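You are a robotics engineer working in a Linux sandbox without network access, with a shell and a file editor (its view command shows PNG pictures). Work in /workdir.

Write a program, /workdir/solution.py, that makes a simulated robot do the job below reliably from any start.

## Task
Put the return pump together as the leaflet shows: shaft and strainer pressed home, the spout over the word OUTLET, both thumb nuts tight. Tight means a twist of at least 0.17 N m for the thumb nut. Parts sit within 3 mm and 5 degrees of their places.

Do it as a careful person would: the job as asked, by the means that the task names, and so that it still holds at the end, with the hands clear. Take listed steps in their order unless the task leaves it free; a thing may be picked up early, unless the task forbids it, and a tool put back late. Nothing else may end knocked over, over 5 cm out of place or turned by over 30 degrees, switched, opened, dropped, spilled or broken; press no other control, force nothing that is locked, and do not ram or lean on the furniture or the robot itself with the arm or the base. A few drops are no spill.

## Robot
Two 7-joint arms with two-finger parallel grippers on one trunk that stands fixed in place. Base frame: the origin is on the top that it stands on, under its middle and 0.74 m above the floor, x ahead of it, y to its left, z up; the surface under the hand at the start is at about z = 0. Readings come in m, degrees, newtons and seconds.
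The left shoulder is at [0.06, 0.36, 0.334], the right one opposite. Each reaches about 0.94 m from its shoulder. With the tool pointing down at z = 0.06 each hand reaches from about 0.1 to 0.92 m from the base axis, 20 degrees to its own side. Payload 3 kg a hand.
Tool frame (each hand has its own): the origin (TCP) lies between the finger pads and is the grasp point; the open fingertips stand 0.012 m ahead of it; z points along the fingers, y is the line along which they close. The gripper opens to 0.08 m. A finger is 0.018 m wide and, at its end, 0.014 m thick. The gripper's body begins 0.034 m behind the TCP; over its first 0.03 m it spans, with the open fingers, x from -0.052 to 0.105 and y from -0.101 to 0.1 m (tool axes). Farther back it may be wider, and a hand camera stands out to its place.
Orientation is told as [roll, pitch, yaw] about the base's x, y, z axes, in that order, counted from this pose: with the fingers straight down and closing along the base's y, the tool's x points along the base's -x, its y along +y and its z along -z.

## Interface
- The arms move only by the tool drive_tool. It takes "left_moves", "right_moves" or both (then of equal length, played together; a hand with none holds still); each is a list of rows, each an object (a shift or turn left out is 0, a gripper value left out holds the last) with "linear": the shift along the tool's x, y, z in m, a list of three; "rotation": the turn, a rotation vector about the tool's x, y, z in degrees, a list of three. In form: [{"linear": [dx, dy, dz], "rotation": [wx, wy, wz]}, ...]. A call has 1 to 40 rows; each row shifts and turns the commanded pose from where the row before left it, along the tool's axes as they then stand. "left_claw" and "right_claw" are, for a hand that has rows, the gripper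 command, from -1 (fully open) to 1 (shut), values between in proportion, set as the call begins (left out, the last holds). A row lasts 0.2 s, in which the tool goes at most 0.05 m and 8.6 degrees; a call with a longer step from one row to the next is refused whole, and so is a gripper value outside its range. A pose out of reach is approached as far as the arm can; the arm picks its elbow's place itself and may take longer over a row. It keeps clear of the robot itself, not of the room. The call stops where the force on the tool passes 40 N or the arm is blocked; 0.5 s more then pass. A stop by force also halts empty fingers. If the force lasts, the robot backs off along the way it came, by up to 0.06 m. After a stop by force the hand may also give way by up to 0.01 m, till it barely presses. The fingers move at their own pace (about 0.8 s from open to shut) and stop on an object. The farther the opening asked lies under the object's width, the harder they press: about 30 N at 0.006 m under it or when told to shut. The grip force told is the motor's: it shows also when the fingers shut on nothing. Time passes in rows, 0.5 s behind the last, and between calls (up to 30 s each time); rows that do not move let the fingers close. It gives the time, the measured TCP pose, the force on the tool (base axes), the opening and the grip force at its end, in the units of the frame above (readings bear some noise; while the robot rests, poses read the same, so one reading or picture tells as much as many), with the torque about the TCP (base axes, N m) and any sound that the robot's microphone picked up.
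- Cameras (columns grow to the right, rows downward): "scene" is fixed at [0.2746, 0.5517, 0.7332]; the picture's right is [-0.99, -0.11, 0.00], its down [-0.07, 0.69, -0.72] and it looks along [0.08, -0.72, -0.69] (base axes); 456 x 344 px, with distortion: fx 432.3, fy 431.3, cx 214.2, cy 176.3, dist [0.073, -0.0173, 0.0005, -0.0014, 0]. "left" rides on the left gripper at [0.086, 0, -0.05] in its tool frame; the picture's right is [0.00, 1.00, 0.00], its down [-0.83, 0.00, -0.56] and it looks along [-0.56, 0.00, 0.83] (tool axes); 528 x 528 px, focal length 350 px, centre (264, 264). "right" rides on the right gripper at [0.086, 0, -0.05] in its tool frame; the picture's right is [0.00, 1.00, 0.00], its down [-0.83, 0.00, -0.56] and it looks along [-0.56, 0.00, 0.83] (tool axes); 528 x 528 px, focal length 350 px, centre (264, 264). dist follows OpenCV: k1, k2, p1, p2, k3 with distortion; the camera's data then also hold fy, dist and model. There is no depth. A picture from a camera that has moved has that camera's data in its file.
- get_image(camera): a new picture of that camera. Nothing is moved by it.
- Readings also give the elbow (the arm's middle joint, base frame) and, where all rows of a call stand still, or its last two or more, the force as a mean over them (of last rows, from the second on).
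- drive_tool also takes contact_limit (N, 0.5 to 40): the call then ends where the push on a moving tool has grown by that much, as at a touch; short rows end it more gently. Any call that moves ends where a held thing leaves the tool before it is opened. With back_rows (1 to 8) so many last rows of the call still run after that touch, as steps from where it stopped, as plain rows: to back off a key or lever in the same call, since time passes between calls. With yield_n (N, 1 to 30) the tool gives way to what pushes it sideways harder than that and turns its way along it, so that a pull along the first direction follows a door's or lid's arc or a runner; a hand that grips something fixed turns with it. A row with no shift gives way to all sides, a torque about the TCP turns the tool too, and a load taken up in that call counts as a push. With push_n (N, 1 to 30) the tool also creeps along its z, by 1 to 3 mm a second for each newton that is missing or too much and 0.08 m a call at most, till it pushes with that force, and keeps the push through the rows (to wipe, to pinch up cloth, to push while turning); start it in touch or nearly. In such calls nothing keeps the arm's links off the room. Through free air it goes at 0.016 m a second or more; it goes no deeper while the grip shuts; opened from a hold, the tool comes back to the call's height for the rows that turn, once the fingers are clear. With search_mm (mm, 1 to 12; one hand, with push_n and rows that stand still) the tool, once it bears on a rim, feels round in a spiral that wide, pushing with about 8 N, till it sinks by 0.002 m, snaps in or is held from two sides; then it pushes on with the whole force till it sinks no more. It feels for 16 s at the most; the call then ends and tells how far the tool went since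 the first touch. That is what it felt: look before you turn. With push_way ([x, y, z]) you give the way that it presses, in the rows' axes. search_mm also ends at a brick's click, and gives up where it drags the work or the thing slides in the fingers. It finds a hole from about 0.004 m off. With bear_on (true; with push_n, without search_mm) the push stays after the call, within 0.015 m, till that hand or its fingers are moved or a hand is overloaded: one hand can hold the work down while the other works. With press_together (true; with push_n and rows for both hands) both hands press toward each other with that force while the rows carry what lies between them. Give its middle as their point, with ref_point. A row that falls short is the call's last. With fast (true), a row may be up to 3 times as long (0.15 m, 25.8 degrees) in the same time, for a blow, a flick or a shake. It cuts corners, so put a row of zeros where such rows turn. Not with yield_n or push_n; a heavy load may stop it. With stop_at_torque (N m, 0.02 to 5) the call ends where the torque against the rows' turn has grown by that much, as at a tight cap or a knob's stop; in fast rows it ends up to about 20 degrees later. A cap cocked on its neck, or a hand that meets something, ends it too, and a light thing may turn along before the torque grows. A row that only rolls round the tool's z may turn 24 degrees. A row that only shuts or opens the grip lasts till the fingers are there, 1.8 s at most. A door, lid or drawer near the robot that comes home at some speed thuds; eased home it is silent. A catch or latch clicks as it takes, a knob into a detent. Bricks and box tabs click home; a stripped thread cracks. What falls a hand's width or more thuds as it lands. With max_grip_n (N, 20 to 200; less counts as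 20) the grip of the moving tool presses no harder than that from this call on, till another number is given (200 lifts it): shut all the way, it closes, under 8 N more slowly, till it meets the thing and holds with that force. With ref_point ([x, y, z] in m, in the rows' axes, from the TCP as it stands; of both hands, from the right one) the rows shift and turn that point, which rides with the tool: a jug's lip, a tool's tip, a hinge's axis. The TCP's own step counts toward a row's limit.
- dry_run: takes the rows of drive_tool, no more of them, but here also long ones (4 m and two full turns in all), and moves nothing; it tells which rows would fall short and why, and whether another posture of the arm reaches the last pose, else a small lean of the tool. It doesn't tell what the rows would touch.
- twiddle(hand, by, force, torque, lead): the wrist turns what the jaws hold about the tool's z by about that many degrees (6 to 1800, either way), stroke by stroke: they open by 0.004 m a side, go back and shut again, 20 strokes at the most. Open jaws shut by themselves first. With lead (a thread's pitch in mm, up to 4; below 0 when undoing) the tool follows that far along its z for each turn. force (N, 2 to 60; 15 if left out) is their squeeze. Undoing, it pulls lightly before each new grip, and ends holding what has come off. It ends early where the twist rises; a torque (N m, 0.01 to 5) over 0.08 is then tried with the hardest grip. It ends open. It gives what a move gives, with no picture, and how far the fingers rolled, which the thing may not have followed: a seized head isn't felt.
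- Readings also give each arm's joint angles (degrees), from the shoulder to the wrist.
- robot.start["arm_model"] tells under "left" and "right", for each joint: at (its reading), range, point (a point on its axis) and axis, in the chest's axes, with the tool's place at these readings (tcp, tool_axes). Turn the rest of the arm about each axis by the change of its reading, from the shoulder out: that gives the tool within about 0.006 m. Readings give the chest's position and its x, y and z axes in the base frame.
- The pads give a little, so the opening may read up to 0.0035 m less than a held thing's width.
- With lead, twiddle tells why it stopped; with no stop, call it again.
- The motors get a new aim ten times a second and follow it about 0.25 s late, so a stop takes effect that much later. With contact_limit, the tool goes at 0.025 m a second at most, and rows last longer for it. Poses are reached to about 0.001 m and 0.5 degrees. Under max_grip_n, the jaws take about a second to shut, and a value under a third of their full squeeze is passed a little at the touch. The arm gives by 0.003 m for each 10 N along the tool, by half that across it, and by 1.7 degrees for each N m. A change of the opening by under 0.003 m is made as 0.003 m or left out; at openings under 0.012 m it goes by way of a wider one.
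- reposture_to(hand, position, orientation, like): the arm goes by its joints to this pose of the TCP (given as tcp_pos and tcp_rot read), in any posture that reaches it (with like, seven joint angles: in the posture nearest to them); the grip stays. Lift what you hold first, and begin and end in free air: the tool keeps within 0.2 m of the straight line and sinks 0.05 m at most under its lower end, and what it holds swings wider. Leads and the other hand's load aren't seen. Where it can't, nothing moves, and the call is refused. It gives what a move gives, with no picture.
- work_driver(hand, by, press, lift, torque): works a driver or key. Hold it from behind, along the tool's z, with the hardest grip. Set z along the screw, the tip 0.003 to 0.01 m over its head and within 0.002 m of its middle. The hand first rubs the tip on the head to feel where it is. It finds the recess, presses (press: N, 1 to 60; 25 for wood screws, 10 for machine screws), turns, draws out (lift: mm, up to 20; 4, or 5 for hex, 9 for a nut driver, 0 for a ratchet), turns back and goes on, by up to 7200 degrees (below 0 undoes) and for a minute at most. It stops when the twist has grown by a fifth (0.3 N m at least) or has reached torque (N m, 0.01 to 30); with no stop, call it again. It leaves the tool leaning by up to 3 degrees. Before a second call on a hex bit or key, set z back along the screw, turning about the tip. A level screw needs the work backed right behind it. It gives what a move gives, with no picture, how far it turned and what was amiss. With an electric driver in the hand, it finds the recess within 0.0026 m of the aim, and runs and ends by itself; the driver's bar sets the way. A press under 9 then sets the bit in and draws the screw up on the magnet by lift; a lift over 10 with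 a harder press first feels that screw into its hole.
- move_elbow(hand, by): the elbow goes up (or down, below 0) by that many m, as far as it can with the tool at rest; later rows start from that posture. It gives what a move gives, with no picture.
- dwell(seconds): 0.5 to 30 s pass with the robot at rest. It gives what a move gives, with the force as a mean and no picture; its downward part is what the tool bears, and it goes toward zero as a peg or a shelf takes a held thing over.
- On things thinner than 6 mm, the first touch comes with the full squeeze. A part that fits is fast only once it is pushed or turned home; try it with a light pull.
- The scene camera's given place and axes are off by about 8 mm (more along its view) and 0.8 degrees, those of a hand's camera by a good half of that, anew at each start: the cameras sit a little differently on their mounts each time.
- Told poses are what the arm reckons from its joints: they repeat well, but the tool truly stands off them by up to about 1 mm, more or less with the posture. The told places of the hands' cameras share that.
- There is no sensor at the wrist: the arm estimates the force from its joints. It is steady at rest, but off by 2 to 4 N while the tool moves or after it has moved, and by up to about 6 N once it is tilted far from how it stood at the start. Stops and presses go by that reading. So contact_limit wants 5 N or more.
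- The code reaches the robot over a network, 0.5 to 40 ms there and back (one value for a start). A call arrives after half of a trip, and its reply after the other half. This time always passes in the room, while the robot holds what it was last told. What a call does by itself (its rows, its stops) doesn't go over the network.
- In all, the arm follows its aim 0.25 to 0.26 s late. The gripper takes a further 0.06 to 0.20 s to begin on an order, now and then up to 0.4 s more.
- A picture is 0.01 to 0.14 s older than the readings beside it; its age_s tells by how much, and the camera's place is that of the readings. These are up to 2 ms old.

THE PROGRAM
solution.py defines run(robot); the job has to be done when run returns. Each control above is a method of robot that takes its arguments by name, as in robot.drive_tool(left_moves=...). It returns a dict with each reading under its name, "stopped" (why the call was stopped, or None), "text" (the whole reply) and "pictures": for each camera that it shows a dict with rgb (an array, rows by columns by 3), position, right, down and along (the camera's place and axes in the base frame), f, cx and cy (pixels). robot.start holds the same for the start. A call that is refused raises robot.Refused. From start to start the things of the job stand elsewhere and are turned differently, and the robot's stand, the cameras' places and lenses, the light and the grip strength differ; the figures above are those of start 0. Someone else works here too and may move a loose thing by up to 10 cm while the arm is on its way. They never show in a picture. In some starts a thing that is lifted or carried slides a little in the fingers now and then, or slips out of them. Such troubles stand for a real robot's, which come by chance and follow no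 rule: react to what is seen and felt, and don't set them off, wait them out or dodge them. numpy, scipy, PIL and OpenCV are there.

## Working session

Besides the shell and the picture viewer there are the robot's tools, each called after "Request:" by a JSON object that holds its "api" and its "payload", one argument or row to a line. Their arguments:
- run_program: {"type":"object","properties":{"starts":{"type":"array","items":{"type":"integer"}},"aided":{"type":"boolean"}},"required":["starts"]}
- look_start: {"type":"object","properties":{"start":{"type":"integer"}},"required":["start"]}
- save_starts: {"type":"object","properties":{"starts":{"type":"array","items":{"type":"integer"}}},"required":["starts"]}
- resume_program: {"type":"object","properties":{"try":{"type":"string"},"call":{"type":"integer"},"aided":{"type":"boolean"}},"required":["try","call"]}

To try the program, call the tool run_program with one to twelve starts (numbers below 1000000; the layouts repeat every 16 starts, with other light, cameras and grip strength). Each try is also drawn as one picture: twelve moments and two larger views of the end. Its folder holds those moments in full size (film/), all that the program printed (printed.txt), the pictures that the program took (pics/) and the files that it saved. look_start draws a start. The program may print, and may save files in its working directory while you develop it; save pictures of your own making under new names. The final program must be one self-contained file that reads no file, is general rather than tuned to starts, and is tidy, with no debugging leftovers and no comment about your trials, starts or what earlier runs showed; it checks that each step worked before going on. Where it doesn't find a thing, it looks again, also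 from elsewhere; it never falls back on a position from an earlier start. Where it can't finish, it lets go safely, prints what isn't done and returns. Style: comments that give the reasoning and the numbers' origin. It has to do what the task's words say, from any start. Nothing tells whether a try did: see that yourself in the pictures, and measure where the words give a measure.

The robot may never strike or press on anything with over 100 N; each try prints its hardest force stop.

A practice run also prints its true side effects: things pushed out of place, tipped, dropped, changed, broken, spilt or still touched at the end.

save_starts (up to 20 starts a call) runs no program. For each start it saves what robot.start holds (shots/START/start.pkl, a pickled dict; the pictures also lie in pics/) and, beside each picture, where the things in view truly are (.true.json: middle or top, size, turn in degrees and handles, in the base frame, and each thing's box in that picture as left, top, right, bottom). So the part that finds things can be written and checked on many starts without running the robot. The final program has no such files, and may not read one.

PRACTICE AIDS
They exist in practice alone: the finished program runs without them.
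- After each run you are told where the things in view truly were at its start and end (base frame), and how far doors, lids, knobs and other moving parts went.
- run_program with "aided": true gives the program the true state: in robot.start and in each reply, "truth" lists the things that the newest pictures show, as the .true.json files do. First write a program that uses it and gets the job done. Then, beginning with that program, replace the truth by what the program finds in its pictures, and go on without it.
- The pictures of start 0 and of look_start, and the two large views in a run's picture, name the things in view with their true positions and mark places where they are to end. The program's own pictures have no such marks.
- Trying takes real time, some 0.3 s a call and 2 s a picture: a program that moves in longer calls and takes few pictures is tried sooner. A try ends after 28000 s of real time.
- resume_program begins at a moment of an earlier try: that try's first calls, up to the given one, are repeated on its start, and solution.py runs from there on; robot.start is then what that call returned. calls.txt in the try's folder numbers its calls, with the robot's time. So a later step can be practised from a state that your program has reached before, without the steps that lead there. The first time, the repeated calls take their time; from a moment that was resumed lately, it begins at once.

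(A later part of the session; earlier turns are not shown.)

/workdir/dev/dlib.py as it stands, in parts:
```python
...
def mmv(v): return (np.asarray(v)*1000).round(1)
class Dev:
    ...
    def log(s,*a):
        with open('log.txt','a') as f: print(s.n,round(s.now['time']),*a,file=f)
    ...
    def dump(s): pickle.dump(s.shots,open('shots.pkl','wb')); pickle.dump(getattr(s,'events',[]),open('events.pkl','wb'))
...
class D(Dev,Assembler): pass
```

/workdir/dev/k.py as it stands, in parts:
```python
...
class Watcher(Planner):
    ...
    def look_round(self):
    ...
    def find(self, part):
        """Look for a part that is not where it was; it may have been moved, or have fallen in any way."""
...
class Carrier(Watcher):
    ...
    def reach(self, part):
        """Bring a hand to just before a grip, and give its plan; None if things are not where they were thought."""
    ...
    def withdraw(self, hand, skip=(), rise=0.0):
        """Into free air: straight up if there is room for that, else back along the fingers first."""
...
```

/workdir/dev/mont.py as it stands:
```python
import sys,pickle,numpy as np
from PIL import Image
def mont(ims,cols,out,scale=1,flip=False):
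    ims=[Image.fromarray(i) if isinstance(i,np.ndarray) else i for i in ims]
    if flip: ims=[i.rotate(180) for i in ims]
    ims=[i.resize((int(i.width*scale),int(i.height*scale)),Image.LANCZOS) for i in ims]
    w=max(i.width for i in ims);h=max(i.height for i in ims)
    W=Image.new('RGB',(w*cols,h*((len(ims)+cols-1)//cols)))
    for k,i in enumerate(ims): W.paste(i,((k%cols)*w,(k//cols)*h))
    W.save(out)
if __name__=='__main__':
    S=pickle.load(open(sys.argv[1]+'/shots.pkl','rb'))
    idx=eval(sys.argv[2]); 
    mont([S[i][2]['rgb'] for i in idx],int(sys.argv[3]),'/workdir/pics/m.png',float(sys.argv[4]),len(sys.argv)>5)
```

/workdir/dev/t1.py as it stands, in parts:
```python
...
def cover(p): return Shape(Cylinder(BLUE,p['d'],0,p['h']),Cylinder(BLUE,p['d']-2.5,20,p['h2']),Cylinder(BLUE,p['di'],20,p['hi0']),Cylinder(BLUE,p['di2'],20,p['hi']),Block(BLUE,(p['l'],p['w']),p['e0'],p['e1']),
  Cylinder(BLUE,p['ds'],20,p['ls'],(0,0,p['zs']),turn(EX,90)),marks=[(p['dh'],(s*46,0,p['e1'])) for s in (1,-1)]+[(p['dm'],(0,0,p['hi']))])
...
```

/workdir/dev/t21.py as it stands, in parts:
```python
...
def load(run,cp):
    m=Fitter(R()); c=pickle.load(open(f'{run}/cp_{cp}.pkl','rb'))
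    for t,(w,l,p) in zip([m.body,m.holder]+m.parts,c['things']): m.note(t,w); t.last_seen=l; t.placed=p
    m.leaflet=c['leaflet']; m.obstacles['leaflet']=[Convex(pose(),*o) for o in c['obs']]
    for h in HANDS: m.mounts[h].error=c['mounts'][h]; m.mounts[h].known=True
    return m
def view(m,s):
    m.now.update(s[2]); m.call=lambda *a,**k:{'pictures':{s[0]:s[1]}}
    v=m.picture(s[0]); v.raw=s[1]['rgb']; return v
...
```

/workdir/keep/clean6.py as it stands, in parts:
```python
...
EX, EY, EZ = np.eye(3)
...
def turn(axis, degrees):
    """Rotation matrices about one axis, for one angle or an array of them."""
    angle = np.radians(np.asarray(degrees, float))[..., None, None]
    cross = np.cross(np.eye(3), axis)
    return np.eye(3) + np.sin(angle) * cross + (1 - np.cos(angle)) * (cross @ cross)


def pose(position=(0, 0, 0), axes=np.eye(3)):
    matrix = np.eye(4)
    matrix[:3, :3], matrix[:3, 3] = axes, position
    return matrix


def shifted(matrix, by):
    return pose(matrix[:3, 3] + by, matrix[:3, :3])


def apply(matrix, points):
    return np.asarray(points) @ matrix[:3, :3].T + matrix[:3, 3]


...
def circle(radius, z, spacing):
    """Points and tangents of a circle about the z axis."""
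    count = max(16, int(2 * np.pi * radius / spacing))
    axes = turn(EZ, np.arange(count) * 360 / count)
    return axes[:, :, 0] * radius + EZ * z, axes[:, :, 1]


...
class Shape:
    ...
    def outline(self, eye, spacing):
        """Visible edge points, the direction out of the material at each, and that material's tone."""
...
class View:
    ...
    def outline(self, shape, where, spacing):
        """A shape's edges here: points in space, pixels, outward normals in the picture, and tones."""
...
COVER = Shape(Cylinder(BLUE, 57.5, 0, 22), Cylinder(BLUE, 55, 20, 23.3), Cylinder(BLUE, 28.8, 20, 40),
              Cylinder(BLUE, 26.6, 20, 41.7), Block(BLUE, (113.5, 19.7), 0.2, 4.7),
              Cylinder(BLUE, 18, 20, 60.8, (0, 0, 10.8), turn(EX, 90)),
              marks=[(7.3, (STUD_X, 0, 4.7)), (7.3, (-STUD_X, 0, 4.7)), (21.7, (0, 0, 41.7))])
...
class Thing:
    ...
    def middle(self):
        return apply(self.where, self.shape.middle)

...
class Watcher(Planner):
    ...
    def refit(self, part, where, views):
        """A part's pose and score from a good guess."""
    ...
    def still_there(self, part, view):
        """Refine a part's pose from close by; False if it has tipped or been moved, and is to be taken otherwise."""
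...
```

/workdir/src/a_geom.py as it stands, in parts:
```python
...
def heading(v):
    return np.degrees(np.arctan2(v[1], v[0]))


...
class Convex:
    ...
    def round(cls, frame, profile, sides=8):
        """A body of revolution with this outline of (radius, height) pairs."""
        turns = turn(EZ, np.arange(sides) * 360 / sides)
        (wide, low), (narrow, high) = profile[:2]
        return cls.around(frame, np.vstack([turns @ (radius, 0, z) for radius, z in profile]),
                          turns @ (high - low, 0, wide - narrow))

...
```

```bash
cd /workdir; df -h . | tail -1; cat dev/d.sh; cat dev/build.sh; cat dev/x5.py; cat dev/dlib.py; cat dev/t21.py
```

```text
/dev/vda        252G  2.9G   79G   4% /
cd /workdir; cat src/[a-y]_*.py > dev/k.py; cat src/*.py dev/dlib.py dev/$1.py > solution.py; python -c "import solution"
cd /workdir; cat src/[a-y]_*.py > dev/k.py; cat src/*.py > solution.py
def run(robot):
    m=D(robot)
    for work in (m.assemble,m.stand_back):
        try: work()
        except Exception as e: m.log(traceback.format_exc()); print('FAILED',repr(e))
    m.log('END',m.left_undone(),'cpu',round(time.process_time())); print(m.left_undone() or 'done'); m.dump()
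# ---- dev wrappers
import pickle,time,os,traceback
np.set_printoptions(suppress=True,linewidth=190,precision=4)
def mmv(v): return (np.asarray(v)*1000).round(1)
class Dev:
    n=0; true=(); tag=''
    def log(s,*a):
        with open('log.txt','a') as f: print(s.n,round(s.now['time']),*a,file=f)
    def call(s,control,**a):
        try: r=super().call(control,**a)
        except Trouble as e: s.log('REFUSED',control,str(e)[:150]); raise
        s.n+=1
        if 'truth' in r and control=='get_image': s.true=r['truth']
        if control=='drive_tool':
            h='left' if 'left_moves' in a else 'right'
            if r['stopped'] or 'heard' in r or 'push_n' in a or s.tag: s.log('   ','!' if r['stopped'] or 'heard' in r else '',s.tag,h,mmv(s.tool(h)[:3,3]),'F',s.now.get(h+'_mean force') if h+'_mean force' in r else ('inst',s.now[h+'_force']),'T',s.now[h+'_torque'][2],'gap',s.gap(h),(r['stopped'] or '')[:90],r.get('heard',''),r['text'][-300:].replace('\n','|') if 'push_n' in a else '')
            if 'out of reach' in r['text']: s.log('   ! OOR',s.joints(h),[l[:200] for l in r['text'].split('\n') if 'reach' in l])
        elif control=='dry_run' and 'fall short' in r['text']: s.log('   dry',r['text'][26:200])
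        elif control=='reposture_to' and r['stopped']: s.log('   repost',r['stopped'])
        return r
    def picture(s,hand):
        v=super().picture(hand); s.shots=getattr(s,'shots',[])
        s.shots.append((hand,s.now['pictures'][hand],{k:x for k,x in s.now.items() if k not in('pictures','arm_model','text')},s.n)); return v
    def dump(s): pickle.dump(s.shots,open('shots.pkl','wb')); pickle.dump(getattr(s,'events',[]),open('events.pkl','wb'))
    def event(s,*a): s.events=getattr(s,"events",[])+[(s.n,len(getattr(s,"shots",[])))+copy.deepcopy(a)]
    def vs(s,part,where):
        c=apply(where,part.shape.middle)
        T=[t for t in s.true if part.name.split()[-1] in t['name']]
        if not T: return f'est {mmv(c)} no truth'
        t=min(T,key=lambda t:length(c-t['centre']))
        return f"est {mmv(c)} tilt {angle_between(where[:3,2],EZ):.1f} | true-est {mmv(t['centre']-c)} tilt {t['tilt']} z {t['foot_top_z']}"
    def choose(s,part,seat):
        p=super().choose(part,seat); s.log('PLAN',part.name,mmv(part.middle),p and (round(p.cost,1),p.hand,'tilt',round(angle_between(p.held[:3,2],-EZ)),'camera up' if (p.target@p.held)[2,0]>0 else 'camera down','w',round(p.width*1000),'sink'*(p.sink>0),'relay' if p.is_relay else '',mmv(p.target[:3,3]))); return p
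    def refit(s,part,where,views):
        w,sc=super().refit(part,where,views); s.log('  refit',part.name,round(sc,2),s.vs(part,w),'shot',len(s.shots)-1); s.event('refit',part.name,where,w); return w,sc
    def spot(s,part,views,lo,hi):
        r=super().spot(part,views,lo,hi); s.log('  spot',part.name,r and s.vs(part,part.where)); return r
    def seen_in_hand(s,part,plan,views):
        w,sc=super().seen_in_hand(part,plan,views); prior=s.tool(plan.hand)@inverse(plan.held); R=s.tool(plan.hand)[:3,:3]
        s.log('  inhand',len(views),round(sc,2),s.vs(part,w),'moved(tool)',mmv((w-prior)[:3,3]@R),(rotvec(w[:3,:3]@prior[:3,:3].T)@R).round(1),'pump',mmv((s.pump-s.body.where)[:3,3]),'shot',len(s.shots)-1)
        s.event('inhand',part.name,prior,w,len(views),s.pump); return w,sc
    def take(s,part,plan):
        try: return super().take(part,plan)
        finally: s.log('  TAKE gap',s.gap(plan.hand))
    def fingers(s,hand,opening,**o):
        r=super().fingers(hand,opening,**o)
        if opening==0 and not s.tag: s.log('  shut',hand,s.gap(hand),mmv(s.tool(hand)[:3,3]))
        return r
    def nuts_true(s): return [(t['centre'][2],t['tilt'],t.get('yaw')) for t in s.true if 'nut' in t['name'] or 'cover' in t['name']]
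    def run_down(s,nut):
        s.tag='run'
        try: return super().run_down(nut)
        except Trouble as e: s.log('TROUBLE',nut.name,e); raise
        finally: s.tag=''; s.log('RUNDOWN',nut.name,s.nuts_true()); s.checkpoint(f'{s.parts.index(nut)}d')
    def tighten(s,nut):
        s.tag='run'
        try: return super().tighten(nut)
        except Trouble as e: s.log('TROUBLE',nut.name,e); raise
        finally:
            s.tag=''
            if s.true: s.picture(s.hand_used)
            s.log('TIGHTEN',nut.name,s.nuts_true()); s.checkpoint(f't{len(s.tight)}')
    def felt_stroke(s,hand):
        t=super().felt_stroke(hand); s.hand_used=hand; s.log('  stroke',hand,'med',round(t,2)); return t
    def look_round(s):
        super().look_round(); s.checkpoint('look')
    def fit_part(s,part):
        super().fit_part(part); s.checkpoint(str(s.parts.index(part)))
    def seen_on_pump(s,part,views,guess,spread):
        w,sc=super().seen_on_pump(part,views,guess,spread); s.log('  onpump',part.name,len(views),round(sc,2),mmv((w-guess)[:3,3]),s.vs(part,s.body.where@w),'shot',len(s.shots)-1); s.event('onpump',part.name,guess,w); return w,sc
    def inspect(s,part,where,eye):
        s.log('  suspect',s.vs(part,where),'shot',len(s.shots)-1); r=super().inspect(part,where,eye); s.log('  INSPECT',part.name,round(r[0],2),s.vs(part,r[1]),'shot',len(s.shots)-1); return r
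    def enter(s,part,plan,aside):
        s.tag='enter'
        try: r=super().enter(part,plan,aside)
        finally: s.tag=''
        s.log('  ENTER',s.level(plan)<part.entered+12*MM*(part is s.ring),'aside',mmv(aside[:2]),'F',(s.force(plan.hand)-r).round(1),'level',mmv(s.level(plan)),'off',mmv((s.tool(plan.hand)-s.over_seat(part,plan,s.level(plan)))[:2,3])); return r
    def press(s,part,plan,free,friction=0.0):
        s.tag='press'
        try: r=super().press(part,plan,free,friction)
        finally: s.tag=''
        s.log('  PRESS',r,'level',mmv(s.level(plan))); return r
    def next_step(s,part):
        try: return super().next_step(part)
        except Trouble as e: s.log('TROUBLE',part.name,e,[f.name for f in traceback.extract_tb(e.__traceback__)][2:]); raise
    def recover(s,part):
        try: return super().recover(part)
        except Trouble as e: s.log('TROUBLE(rec)',part.name,e,[f.name for f in traceback.extract_tb(e.__traceback__)][2:]); raise
    def travel(s,hand,goal):
        if len(s.load[hand]): s.log('  CARRY from',mmv(s.tool(hand)[:3,3]),'floor',mmv(s.carry_floor))
        try: return super().travel(hand,goal)
        except Trouble as e:
            s.log('  TRAVELFAIL',hand,e,'goal',np.round(goal),'L',s.joints('left'),'R',s.joints('right')); s.event('travelfail',hand,goal,s.joints('left'),s.joints('right'),s.load); raise
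    def leg(s,hand,joints,halve=2):
        a=s.joints(hand)
        try: return super().leg(hand,joints,halve)
        finally:
            if len(s.load[hand]): s.log('    via',mmv(s.tool(hand)[:3,3]),'dq',np.abs(s.joints(hand)-joints).max().round())
            if np.abs(s.joints(hand)-joints).max()>12: s.log('  LEG',hand,halve,'from',a.round(),'to',joints.round(),'got',s.joints(hand).round(),'other',s.joints(other(hand)).round())
    def checkpoint(s,name):
        s.log('CHECKPOINT',name,'cpu',round(time.process_time()),'MB',__import__('resource').getrusage(0).ru_maxrss//1024)
        pickle.dump(dict(things=[(t.where,t.last_seen,getattr(t,'placed',0)) for t in [s.body,s.holder]+s.parts],leaflet=s.leaflet,obs=[(p.normals,p.offsets,p.top) for p in s.obstacles['leaflet']],mounts={h:s.mounts[h].error for h in HANDS}),open(f'cp_{name}.pkl','wb')); s.dump()
    def restore(s,f):
        c=pickle.load(open(f,'rb')); s.shots=[]
        for t,(w,l,p) in zip([s.body,s.holder]+s.parts,c['things']): s.note(t,w); t.last_seen=l; t.placed=p
        s.leaflet=c['leaflet']; s.obstacles['leaflet']=[Convex(pose(),*o) for o in c['obs']]
        for h in HANDS: s.mounts[h].error=c['mounts'][h]; s.mounts[h].known=True
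class Resumed:
    def __init__(s,robot): s.r=robot; s.start={**pickle.load(open('/workdir/shots/0/start.pkl','rb')),**robot.start}
    def __getattr__(s,k): return getattr(s.r,k)
class D(Dev,Assembler): pass
from util import *
import sys
class R:
    start=ST; Refused=Exception
def load(run,cp):
    m=Fitter(R()); c=pickle.load(open(f'{run}/cp_{cp}.pkl','rb'))
    for t,(w,l,p) in zip([m.body,m.holder]+m.parts,c['things']): m.note(t,w); t.last_seen=l; t.placed=p
    m.leaflet=c['leaflet']; m.obstacles['leaflet']=[Convex(pose(),*o) for o in c['obs']]
    for h in HANDS: m.mounts[h].error=c['mounts'][h]; m.mounts[h].known=True
    return m
def view(m,s):
    m.now.update(s[2]); m.call=lambda *a,**k:{'pictures':{s[0]:s[1]}}
    v=m.picture(s[0]); v.raw=s[1]['rgb']; return v
def vs(s,part,where):
    c=apply(where,part.shape.middle); T=[t for t in s[2]['truth'] if part.name.split()[-1] in t['name']]
    if not T: return 'no truth'
    t=min(T,key=lambda t:length(c-t['centre']))
    return f"err {((t['centre']-c)*1000).round(1)} tilt {angle_between(where[:3,2],EZ):.1f}/{t['tilt']}"
NAMES=[p.name for p in pump_parts()]
if __name__=='__main__':
  ims=[]
  for run in sys.argv[1:]:
    S=pickle.load(open(run+'/shots.pkl','rb')); E=pickle.load(open(run+'/events.pkl','rb'))
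    for e in E:
        if e[2]!='inhand': continue
        n,ns,_,name,prior,w,nv,pump=e[:8]; k=NAMES.index(name)
        m=load(run,'look' if k==0 else str(k-1)); part=m.parts[k]; m.pump=pump
        views=[view(m,s) for s in S[ns-nv:ns]]; hand=S[ns-nv][0]
        if nv>1:
            body=m.seen_body(views[1:],[apply(prior,part.shape.corners)]); views[1].told=pump@inverse(body)@views[1].told
        plan=Plan(0,hand,inverse(prior)@m.tool(hand))
        out=f'{run[-6:]} {ns} {name[:12]} prior {vs(S[ns-1],part,prior)}'
        for c in range(1,nv+1):
            t=time.time(); w,sc=m.seen_in_hand(part,plan,views[:c]); out+=f' | {sc:.2f} {vs(S[ns-1],part,w)}'
        print(out,f'{time.time()-t:.1f}s')
        sh=part.shape.among(m.assembly(),inverse(w)@pump,False)
        ims+=[draw(v,[(sh,w)],300) for v in views]
  mont(ims[:24],6,'../pics/m.png')
```

View /workdir/runs/081_start339/film.png

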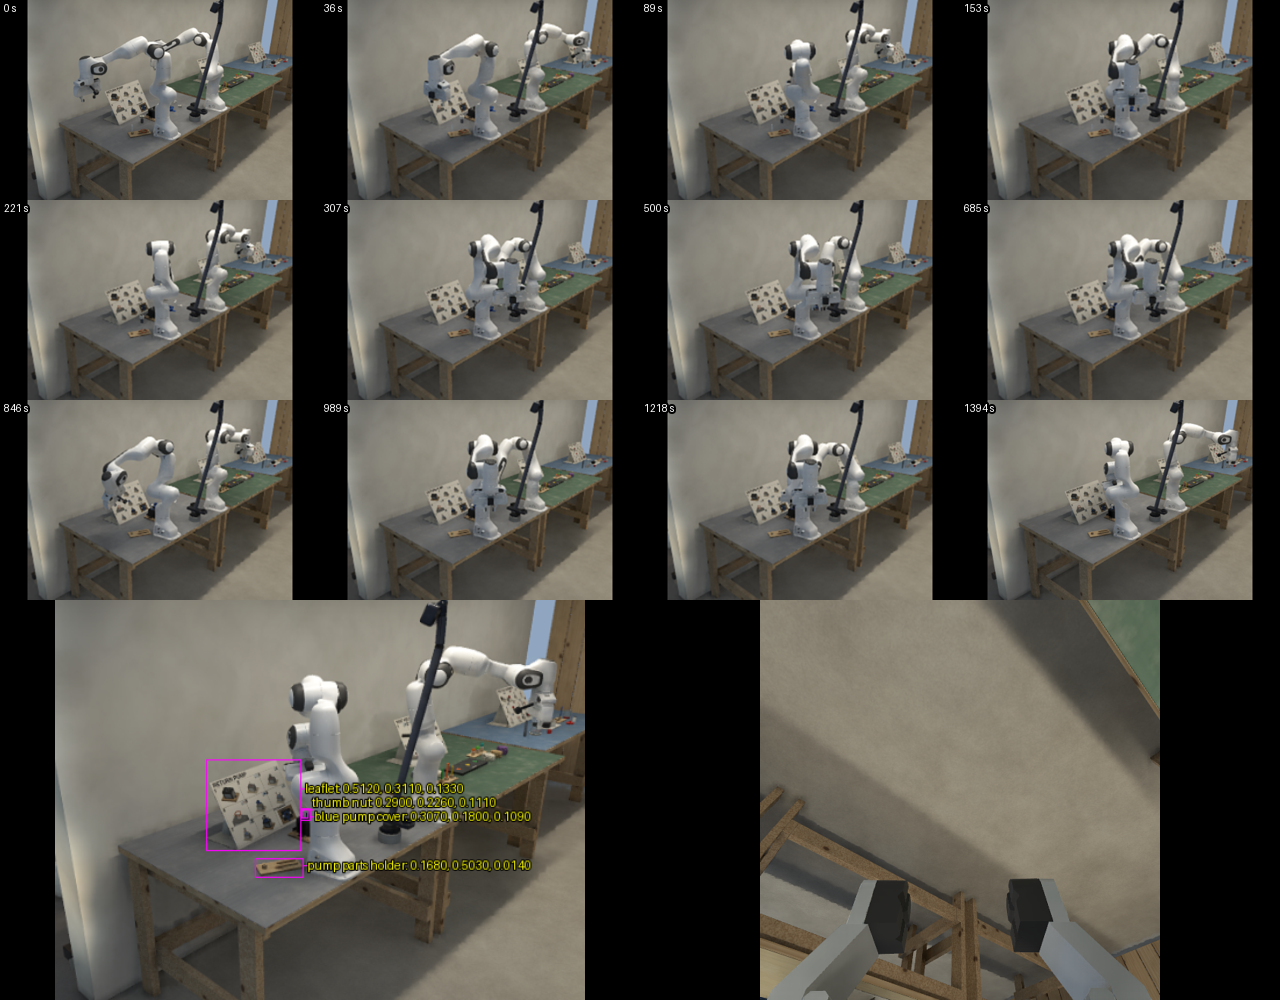

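```bash
cd /workdir; cat > solution.py <<'E'
def run(robot):
    print("replay only")
E
```

```text
(no output)
```

Request:
{"api": "resume_program", "payload": {
  "try": "081_start339",
  "call": 470,
  "aided": true
}}

```text
start 339: the program ran to its end; ended at 743 s after 0 calls; force stops 0; side effects: rp nut1 is still touched; picture: runs/082_start339/film.png
truly, at the start (base frame, m): impeller middle [0.294, 0.348, 0.033], turned -131.0 degrees; orange seal ring middle [0.153, 0.472, 0.021], turned -116.0 degrees; blue pump cover middle [0.294, -0.034, 0.021], turned 11.0 degrees; thumb nut middle [0.27, -0.142, 0.013], turned 19.0 degrees; intake strainer middle [0.191, -0.249, 0.018], turned 74.0 degrees
truly, at the end (base frame, m): orange seal ring middle [0.29, 0.18, 0.086], turned 13.0 degrees; blue pump cover middle [0.307, 0.181, 0.109], turned 90.0 degrees; thumb nut middle [0.29, 0.226, 0.115], turned -23.0 degrees; leaflet middle [0.512, 0.311, 0.133], turned -85.0 degrees; pump parts holder middle [0.168, 0.503, 0.014], turned -116.0 degrees
replay only
```

```bash
cd /workdir; cp keep/clean6.py solution.py; ls runs/082_start339 runs/082_start339/pics | head -30; ls runs/082_start339/pics | wc -l; grep -c get_image runs/082_start339/calls.txt
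```

```text
runs/082_start339:
calls.txt
film
film.png
printed.txt
solution.py
0
52ls: cannot access 'runs/082_start339/pics': No such file or directory
ls: cannot access 'runs/082_start339/pics': No such file or directory
```

```bash
cd /workdir; cat > dev/x20.py <<'E'
def run(robot):
    m=D(robot)
    try:
        m.look_round()
        print('body',mmv(m.body.where[:3,3]),round(heading(m.body.where[:3,0])),'cover',m.cover.where is not None and (mmv(m.cover.middle),round(heading(m.cover.where[:3,0]))))
    except Exception as e: m.log(traceback.format_exc()); print('FAILED',repr(e))
    m.dump()
E
sh dev/d.sh x20; cat src/z_run.py; cat src/k_screw.py
```

```text
# ------------------------------------------------------------------ the whole job
class Assembler(Screwer):
    def __init__(self, robot):
        super().__init__(robot)
        self.tight = []

    def assemble(self):
        self.look_round()
        self.fit_part(self.shaft)
        self.fit_part(self.impeller)
        if self.sounds[-1:] == ["pop"]:
            self.push_home(self.shaft)  # the impeller has pulled it out of its catch
        self.fit_part(self.ring)
        self.fit_part(self.cover)
        for nut in self.nuts:
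            self.fit_part(nut)
            self.work_nut(self.run_down, nut)
        # The cover rocks on its seal, so the nut that was tightened first is tried again after the other.
        for nut in self.nuts[::-1] + self.nuts[1:]:
            if self.work_nut(self.tighten, nut):
                self.tight.append(nut)
        self.fit_part(self.strainer)

    def stand_back(self):
        """Put down what is still held, and take both hands away from the work."""
        if self.carried:
            part = next(part for part in self.parts if not part.placed)
            try:
                self.put_aside(part)
            except Trouble:
                if self.carried:
                    self.lower_anywhere(part)
        for hand in HANDS:
            self.withdraw(hand, rise=0.03)

    def left_undone(self):
        return ([f"{part.name} not fitted" for part in self.parts if not part.placed]
                + [f"{nut.name} not tight" for nut in self.nuts if nut not in self.tight])


def run(robot):
    assembler = Assembler(robot)
    for work in (assembler.assemble, assembler.stand_back):
        try:
            work()
        except Exception as trouble:  # whatever stops the work, the hands are still to let go and stand back
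            print(f"Stopped: {trouble}")
    undone = assembler.left_undone()
    print("Not done: " + ", ".join(undone) if undone else "The pump is assembled.")
# ------------------------------------------------------------------ the thumb nuts
PITCH = 1.0 * MM  # from how far a nut sinks with each turn
# The fingers close across the line of the studs; rolled further than this they would meet the cover's intake.
SWING = 50
TIGHT = 0.17  # N m, as the task asks
HEAD_OPENING = 0.036


class Screwer(Fitter):
    def reach_nut(self, nut):
        """Bring open fingers down round a nut's head; gives the hand and its pose in the middle of a stroke."""
        options = []
        for hand, spin in itertools.product(HANDS, (0, 180)):
            held = grip(32 * MM, 0, spin)
            rolls = [nut.where @ held @ pose(axes=turn(EZ, roll)) for roll in (-SWING, 0, SWING, 0)]
            way = [shifted(rolls[-1], EZ * STAND_OFF)] + rolls
            options.append((self.best_posture(hand, way)[0] + 2 * self.misses(hand, way[-1]), hand, held, way))
        _, hand, held, way = min(options, key=lambda option: option[0])
        self.setbacks.append((hand, way[-1]))  # until the work on the nut is done
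        self.go(hand, way)
        if not self.in_reach(hand, way[0], way[-1], *way[1:]):
            raise Trouble("the arm cannot roll there")
        self.glide(hand, way[0], opening=HEAD_OPENING)
        tool = self.seen_body([self.picture(hand)]) @ inverse(self.body.where) @ nut.where @ held
        self.line(hand, shifted(tool, EZ * STAND_OFF), tool, step=4 * MM, contact_limit=TOUCH + 3)
        if apart(self.tool(hand), tool)[0] > 3 * MM:
            raise Trouble("the fingers met something beside it")
        return hand, tool

    def leave_nut(self, nut, hand, middle):
        self.glide(hand, middle)
        self.withdraw(hand, [nut.name], rise=STAND_OFF)
        self.setbacks.pop()

    def grip_nut(self, hand, middle):
        """Roll back with open fingers, and shut them for the next stroke."""
        self.glide(hand, middle @ pose(axes=turn(EZ, -SWING)))
        self.fingers(hand, 0)
        if not 0.02 < self.gap(hand) < 0.027:
            raise Trouble("it is not between the fingers")

    def roll(self, hand, degrees, step, **options):
        count = int(np.ceil(degrees / step))
        return self.drive(hand, [{"linear": [0, 0, 0], "rotation": [0, 0, degrees / count]}] * count, **options)

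    def run_down(self, nut):
        """Spin a nut down its stud to just above the cover, which one nut alone would tip on its seal."""
        hand, middle = self.reach_nut(nut)
        level, sinking = (inverse(self.body.where) @ nut.where)[2, 3], PITCH * 2 * SWING / 360
        for _ in range(round((level - nut.seated - 0.6 * MM) / sinking)):
            self.grip_nut(hand, middle)
            # A free nut stays well under this torque, even with the errors of a reading in motion.
            stopped = self.roll(hand, 2 * SWING, 20, stop_at_torque=0.4)["stopped"]
            self.fingers(hand, HEAD_OPENING)
            if not stopped:
                level, middle = level - sinking, shifted(middle, -EZ * sinking)
                self.note(nut, self.body.where @ nut.seat(level))
        self.leave_nut(nut, hand, middle)
        where, score = self.seen_on_pump(nut, [self.picture(hand)], nut.seat(level), [MM, MM, 2 * MM, 2, 2, 0])
        if score > PLAIN and where[2, 3] > nut.seated + 2.5 * MM:
            self.note(nut, self.body.where @ nut.seat(where[2, 3]))
            raise Trouble("it has not run down its stud")

    def felt_stroke(self, hand):
        """Roll through a stroke in ten steps, and give the mean twist: single readings scatter by 0.1 N m."""
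        twists = []
        for _ in range(2 * SWING // 10):
            if self.roll(hand, 10, 5)["stopped"]:
                raise Trouble("the fingers met something beside it")
            twists.append(-self.tool(hand)[:3, 2] @ self.now[hand + "_torque"])
        return np.mean(twists)

    def tighten(self, nut):
        """Turn a nut finger tight: until the pads slip round its head, which limits the twist to 0.2 to 0.45 N m."""
        hand, middle = self.reach_nut(nut)
        self.glide(hand, middle @ pose(axes=turn(EZ, -SWING)))
        idle = self.felt_stroke(hand)  # what joint friction alone reads in this posture
        hard_strokes = 0
        for _ in range(9):
            self.grip_nut(hand, middle)
            hard_strokes += self.felt_stroke(hand) - idle > TIGHT
            self.fingers(hand, HEAD_OPENING)
            if hard_strokes == 2:  # the second one rules out a chance reading
                self.note(nut, self.body.where @ nut.seat(nut.seated))
                return self.leave_nut(nut, hand, middle)
        raise Trouble("it does not come tight")

    def work_nut(self, work, nut):
        """Try some work on a nut up to three times, letting go in between; False if it never went through."""
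        for _ in range(3):
            try:
                work(nut)
                return True
            except Trouble as trouble:
                print(f"{nut.name}: {trouble}")
                self.hands_off()
        return False

    def hands_off(self):
        for hand in HANDS:
            if self.tool(hand)[2, 3] < 0.15 and not len(self.load[hand]):
                self.fingers(hand, max(self.gap(hand), HEAD_OPENING))
                self.withdraw(hand, rise=STAND_OFF)
```

Request:
{"api": "run_program", "payload": {
  "starts": [339],
  "aided": true
}}

```text
start 339: the program ran to its end; ended at 121 s after 87 calls; force stops 0; side effects: none; picture: runs/083_start339/film.png
truly, at the start (base frame, m): impeller middle [0.294, 0.348, 0.033], turned -131.0 degrees; orange seal ring middle [0.153, 0.472, 0.021], turned -116.0 degrees; blue pump cover middle [0.294, -0.034, 0.021], turned 11.0 degrees; thumb nut middle [0.27, -0.142, 0.013], turned 19.0 degrees; intake strainer middle [0.191, -0.249, 0.018], turned 74.0 degrees
truly, at the end (base frame, m): impeller middle [0.294, 0.348, 0.033], turned -131.0 degrees; orange seal ring middle [0.153, 0.472, 0.021], turned -116.0 degrees; blue pump cover middle [0.294, -0.034, 0.021], turned 11.0 degrees; thumb nut middle [0.369, -0.19, 0.013], turned 103.0 degrees; intake strainer middle [0.191, -0.249, 0.018], turned 74.0 degrees; leaflet middle [0.512, 0.311, 0.133], turned -85.0 degrees; pump parts holder middle [0.168, 0.503, 0.014], turned -116.0 degrees
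body [290.3 181.   -0.2] -90 cover (array([294. , -32.7,  20.9]), 11)
```

```bash
cd /workdir; cat > solution.py <<'E'
import pickle
def run(robot):
    pickle.dump(robot.start,open('start.pkl','wb'))
    print([ (t['name'],t['centre'],t.get('yaw')) for t in robot.start.get('truth',[])], robot.start['left_tcp_pos'], robot.start['left_tcp_rot'], robot.start['right_tcp_pos'], robot.start['right_tcp_rot'])
E
diff <(cut -d' ' -f1,4 runs/083_start339/calls.txt) <(head -87 runs/081_start339/calls.txt | cut -d' ' -f1,4) | head; grep -n -i cover runs/083_start339/log.txt; grep get_image runs/081_start339/calls.txt | head -50 | tr '\n' ';'
```

```text
6:87 121   spot cover est [294.  -32.7  20.9] tilt 0.0 | true-est [-0.  -1.3  0.1] tilt 0 z [0.0, 0.042]
8 11.2 s get_image;11 13.8 s get_image;15 17.5 s get_image;18 19.6 s get_image;24 27.4 s get_image;31 40.2 s get_image;34 42.7 s get_image;37 45.6 s get_image;40 48.1 s get_image;45 53.2 s get_image;53 76.5 s get_image;57 80.8 s get_image;62 87.0 s get_image;65 89.3 s get_image;74 107.6 s get_image;77 109.7 s get_image;81 113.7 s get_image;87 121.5 s get_image;94 162.3 s get_image;98 165.6 s get_image;119 191.4 s get_image;125 202.0 s get_image;145 238.2 s get_image;157 263.1 s get_image;161 265.4 s get_image;174 281.4 s get_image;211 340.3 s get_image;214 342.6 s get_image;218 346.9 s get_image;221 349.5 s get_image;224 352.2 s get_image;227 354.6 s get_image;230 358.5 s get_image;240 379.3 s get_image;248 417.0 s get_image;252 419.7 s get_image;280 461.4 s get_image;290 483.1 s get_image;294 485.8 s get_image;315 511.6 s get_image;324 521.0 s get_image;327 524.6 s get_image;331 529.7 s get_image;335 532.3 s get_image;348 551.0 s get_image;355 565.3 s get_image;372 593.0 s get_image;385 615.9 s get_image;389 618.7 s get_image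;407 643.4 s get_image;
```

Request:
{"api": "resume_program", "payload": {
  "try": "081_start339",
  "call": 290,
  "aided": true
}}

```text
start 339: the program ran to its end; ended at 483 s after 0 calls; force stops 0; side effects: none; picture: runs/084_start339/film.png
truly, at the start (base frame, m): impeller middle [0.294, 0.348, 0.033], turned -131.0 degrees; orange seal ring middle [0.153, 0.472, 0.021], turned -116.0 degrees; blue pump cover middle [0.294, -0.034, 0.021], turned 11.0 degrees; thumb nut middle [0.27, -0.142, 0.013], turned 19.0 degrees; intake strainer middle [0.191, -0.249, 0.018], turned 74.0 degrees
truly, at the end (base frame, m): orange seal ring middle [0.198, 0.025, 0.002], turned 105.0 degrees; blue pump cover middle [0.303, -0.109, 0.021], turned 13.0 degrees; thumb nut middle [0.27, -0.142, 0.013], turned 19.0 degrees; intake strainer middle [0.191, -0.249, 0.018], turned 74.0 degrees; leaflet middle [0.512, 0.311, 0.133], turned -85.0 degrees
[('impeller', [0.29, 0.18, 0.074], 162.0), ('orange seal ring', [0.198, 0.025, 0.002], 105.0), ('blue pump cover', [0.303, -0.109, 0.021], 13.0), ('thumb nut', [0.27, -0.142, 0.013], 19.0), ('intake strainer', [0.191, -0.249, 0.018], 74.0), ('leaflet', [0.512, 0.311, 0.133], -85.0)] [0.0185, 0.8326, 0.3997] [-0.1, 0.0, 95.0] [0.1972, 0.0513, 0.1453] [0.2, -0.1, -176.3]
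```

```bash
cd /workdir; cat > solution.py <<'E'
import pickle
def run(robot):
    pickle.dump(robot.start,open('start.pkl','wb'))
    print([ (t['name'],t['centre'],t.get('yaw')) for t in robot.start.get('truth',[])], robot.start['left_tcp_pos'], robot.start['left_tcp_rot'], robot.start['right_tcp_pos'], robot.start['right_tcp_rot'])
E
ls -la runs/*/shots.pkl | awk '{print $9, int($5/1e6)}' | tr '\n' ';'; cat dev/util.py
```

```text
runs/002_start0/shots.pkl 4;runs/003_start0/shots.pkl 21;runs/004_start0/shots.pkl 5;runs/005_start0/shots.pkl 6;runs/006_start1/shots.pkl 6;runs/006_start2/shots.pkl 6;runs/006_start3/shots.pkl 6;runs/007_start10/shots.pkl 6;runs/007_start11/shots.pkl 6;runs/007_start12/shots.pkl 6;runs/007_start13/shots.pkl 6;runs/007_start14/shots.pkl 6;runs/007_start15/shots.pkl 6;runs/007_start4/shots.pkl 6;runs/007_start5/shots.pkl 6;runs/007_start6/shots.pkl 6;runs/007_start7/shots.pkl 6;runs/007_start8/shots.pkl 6;runs/007_start9/shots.pkl 6;runs/008_start0/shots.pkl 37;runs/010_start0/shots.pkl 1;runs/012_start0/shots.pkl 7;runs/013_start0/shots.pkl 3;runs/014_start0/shots.pkl 8;runs/015_start0/shots.pkl 10;runs/016_start0/shots.pkl 10;runs/017_start0/shots.pkl 9;runs/018_start0/shots.pkl 7;runs/019_start0/shots.pkl 8;runs/022_start0/shots.pkl 1;runs/023_start0/shots.pkl 3;runs/024_start0/shots.pkl 6;runs/025_start0/shots.pkl 5;runs/026_start0/shots.pkl 8;runs/027_start0/shots.pkl 5;runs/028_start0/shots.pkl 8;runs/029_start0/shots.pkl 5;runs/031_start0/shots.pkl 0;runs/033_start0/shots.pkl 16;runs/034_start0/shots.pkl 4;runs/035_start0/shots.pkl 15;runs/035_start1/shots.pkl 15;runs/035_start2/shots.pkl 15;runs/035_start3/shots.pkl 15;runs/035_start4/shots.pkl 15;runs/035_start5/shots.pkl 15;runs/035_start6/shots.pkl 13;runs/035_start7/shots.pkl 15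;runs/036_start2/shots.pkl 5;runs/037_start1/shots.pkl 29;runs/037_start5/shots.pkl 16;runs/038_start13/shots.pkl 37;runs/038_start3/shots.pkl 31;runs/038_start7/shots.pkl 36;runs/038_start9/shots.pkl 23;runs/041_start1/shots.pkl 6;runs/042_start1/shots.pkl 16;runs/049_start0/shots.pkl 26;runs/049_start11/shots.pkl 40;runs/049_start2/shots.pkl 27;runs/049_start5/shots.pkl 25;runs/050_start0/shots.pkl 32;runs/050_start9/shots.pkl 24;runs/051_start13/shots.pkl 38;runs/051_start3/shots.pkl 31;runs/051_start6/shots.pkl 28;runs/051_start9/shots.pkl 33;runs/055_start29/shots.pkl 27;runs/057_start35/shots.pkl 10;runs/058_start35/shots.pkl 4;runs/067_start109/shots.pkl 15;runs/068_start109/shots.pkl 20;runs/072_start116/shots.pkl 7;runs/083_start339/shots.pkl 15;import sys,pickle,json,glob,time
from k import *
from mont import mont
np.set_printoptions(suppress=True,linewidth=170)
ST=pickle.load(open('/workdir/shots/0/start.pkl','rb'))
ARMS={h:Arm(h,ST) for h in HANDS}
SPH=unit(np.array([n for n in itertools.product((-1,0,1),repeat=3) if any(n)],float))
def mkview(s,mounts):
    h,p,now=s[:3]
    T=pose(now[h+'_tcp_pos'],Rotation.from_euler('xyz',now[h+'_tcp_rot'],degrees=True).as_matrix()@POINTING_DOWN)
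    balls=[c+1.05*r*SPH for a in HANDS for c,r,l in zip(ARMS[a].balls(np.array(now[a+'_joint angles']))[0],BALL_RADIUS,BALL_LINK) if a!=h or l<=3]
    v=View(p,mounts[h],T,now[h+'_finger_gap'],balls); v.raw=p['rgb']; v.hand=h; return v
def draw(v,items,zoom=3,half=None,gamma=0.7,reach=2):
    c=v.project(apply(items[0][1],items[0][0].middle)); pts=v.project(apply(items[0][1],items[0][0].corners))
    half=half or int(abs(pts-c).max())+8; zoom=zoom if zoom<20 else zoom/(2*half)
    M=np.array([[zoom,0,(half-c[0])*zoom],[0,zoom,(half-c[1])*zoom]]); n=int(2*half*zoom)
    im=cv2.warpAffine((255*(v.raw/255.)**gamma).astype(np.uint8),M,(n,n),flags=cv2.INTER_CUBIC)
    for sh,T in items:
        P,px,N,t=v.outline(sh,T,3.0)
        if not len(P): continue
        o,w=v.edges_near(px,N,t,reach)
        for p,a,b in zip(px@M[:,:2].T+M[:,2],o,w):
            cv2.circle(im,(int(p[0]*16),int(p[1]*16)),14,(0,255,0) if b>0.12 and abs(a)<0.7 else (255,0,0),-1,cv2.LINE_AA,4)
    return im
def plane(v,o,ex,ey,xr,yr,ppm=6,gamma=0.55,grid=10):
    import vz
    class C: pass
    c=C(); c.proj=v.project; c.rgb=v.raw
    return vz.plane(c,o,ex,ey,xr,yr,ppm,gamma,grid)
def cost(sh,T,views,blockers=()):
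    tot=n=0
    for v in views:
        if not hasattr(v,'m'): v.m=v.free(blockers,0.3)
        P,px,N,t=v.outline(sh,T,2.5); s=v.sample(v.m,px)>0.99
        if s.sum()<5: continue
        o,w=v.edges_near(px[s],N[s],t[s],2); tot+=(w*np.exp(-0.5*(o/0.6)**2)).sum(); n+=len(w)
    return -tot/n
def tune(make,p,T,views,spread,rounds=3,mount=None,step=0.35):
    p=dict(p)
    for r in range(rounds):
        for v in views:
            if not hasattr(v,'told0'): v.told0=v.told.copy()
            v.told=v.told0.copy()
        T,s=fit(make(p),T,views,spread,mount=mount)
        for v in views:
            U,_=fit(make(p),T,[v],[.0006]*3+[0,0,0],reaches=(3,2,2)); v.told=shifted(v.told,(T-U)[:3,3])
        for k in p:
            d=np.array([-2,-1,0,1,2])*step; c=[cost(make({**p,k:p[k]+x}),T,views) for x in d]
            a=np.polyfit(d,c,2); p[k]=round(float(p[k]+(np.clip(-a[1]/2/a[0],d[0],d[-1]) if a[0]>0 else d[np.argmin(c)])),2)
        print(round(s,3),round(cost(make(p),T,views),3),p,(T[:3,3]*1000).round(2),rotvec(T[:3,:3]).round(2))
    return p,T
```

Request:
{"api": "resume_program", "payload": {
  "try": "081_start339",
  "call": 327,
  "aided": true
}}

```text
start 339: the program ran to its end; ended at 525 s after 0 calls; force stops 0; side effects: none; picture: runs/085_start339/film.png
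truly, at the start (base frame, m): impeller middle [0.294, 0.348, 0.033], turned -131.0 degrees; orange seal ring middle [0.153, 0.472, 0.021], turned -116.0 degrees; blue pump cover middle [0.294, -0.034, 0.021], turned 11.0 degrees; thumb nut middle [0.27, -0.142, 0.013], turned 19.0 degrees; intake strainer middle [0.191, -0.249, 0.018], turned 74.0 degrees
truly, at the end (base frame, m): impeller middle [0.29, 0.18, 0.074], turned 162.0 degrees; orange seal ring middle [0.29, 0.18, 0.086], turned 13.0 degrees; blue pump cover middle [0.303, -0.109, 0.021], turned 13.0 degrees; intake strainer middle [0.191, -0.249, 0.018], turned 74.0 degrees; leaflet middle [0.512, 0.311, 0.133], turned -85.0 degrees
[('impeller', [0.29, 0.18, 0.074], 162.0), ('orange seal ring', [0.29, 0.18, 0.086], 13.0), ('blue pump cover', [0.303, -0.109, 0.021], 13.0), ('thumb nut', [0.27, -0.142, 0.013], 19.0), ('intake strainer', [0.191, -0.249, 0.018], 74.0), ('leaflet', [0.512, 0.311, 0.133], -85.0)] [-0.33, 0.6315, 0.3994] [-0.1, 0.2, 145.0] [0.2912, -0.0171, 0.1451] [-0.1, 0.0, 70.8]
```

```bash
cd /workdir; cp keep/clean6.py solution.py; cd dev; cat > t82.py <<'E'
from t21 import *
s=pickle.load(open('../runs/085_start339/start.pkl','rb'))
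m=load('../runs/083_start339','look'); h=list(s['pictures'])[0]; print(list(s['pictures']))
v=view(m,(h,s['pictures'][h],{k:x for k,x in s.items() if k not in('pictures','text')}))
c=m.cover
print(m.still_there(c,v), c.where is not None and (c.middle.round(3), heading(c.where[:3,0])))
T=pose((0,0,0),turn(EZ,13)); T=shifted(T,np.array([0.303,-0.109,0.021])-apply(T,COVER.middle))
im=v.raw.copy()
for W,col in ((T,(0,255,0)),(c.where,(255,0,0))):
    print(m.refit(c,W,[v])[1])
    for p in v.outline(COVER,W,6)[1]: cv2.circle(im,tuple(np.clip(p,-9999,9999).astype(int).tolist()),1,col,-1)
cv2.imwrite('../pics/m.png',im[...,::-1])
E
python t82.py
```

```text
['right']
False (array([ 0.296, -0.076,  0.021]), np.float64(-167.0307175868768))
0.81453434018061
0.7110565830695649
```

View /workdir/pics/m.png

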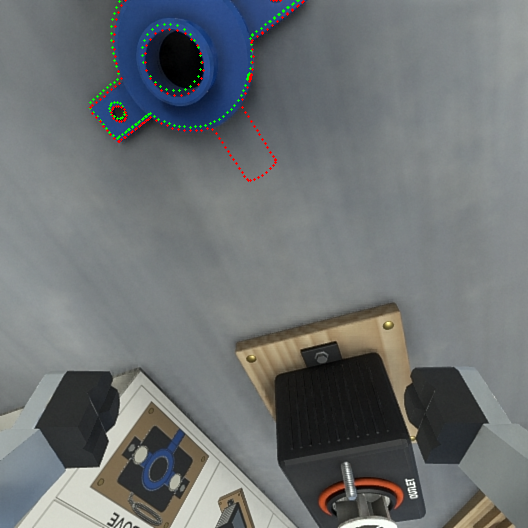

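```bash
cd /workdir
cat > dev/x21.py <<'E'
def run(robot):
    m=D(robot)
    try:
        m.look_round()
        for part in [m.cover]+m.nuts+[m.strainer]:
            for _ in range(3):
                if part.where is None: m.find(part)
                plan=m.reach(part)
                if plan: m.withdraw(plan.hand); break
    except Exception as e: m.log(traceback.format_exc()); print('FAILED',repr(e))
    m.dump()
E
sh dev/d.sh x21
```

```text
(no output)
```

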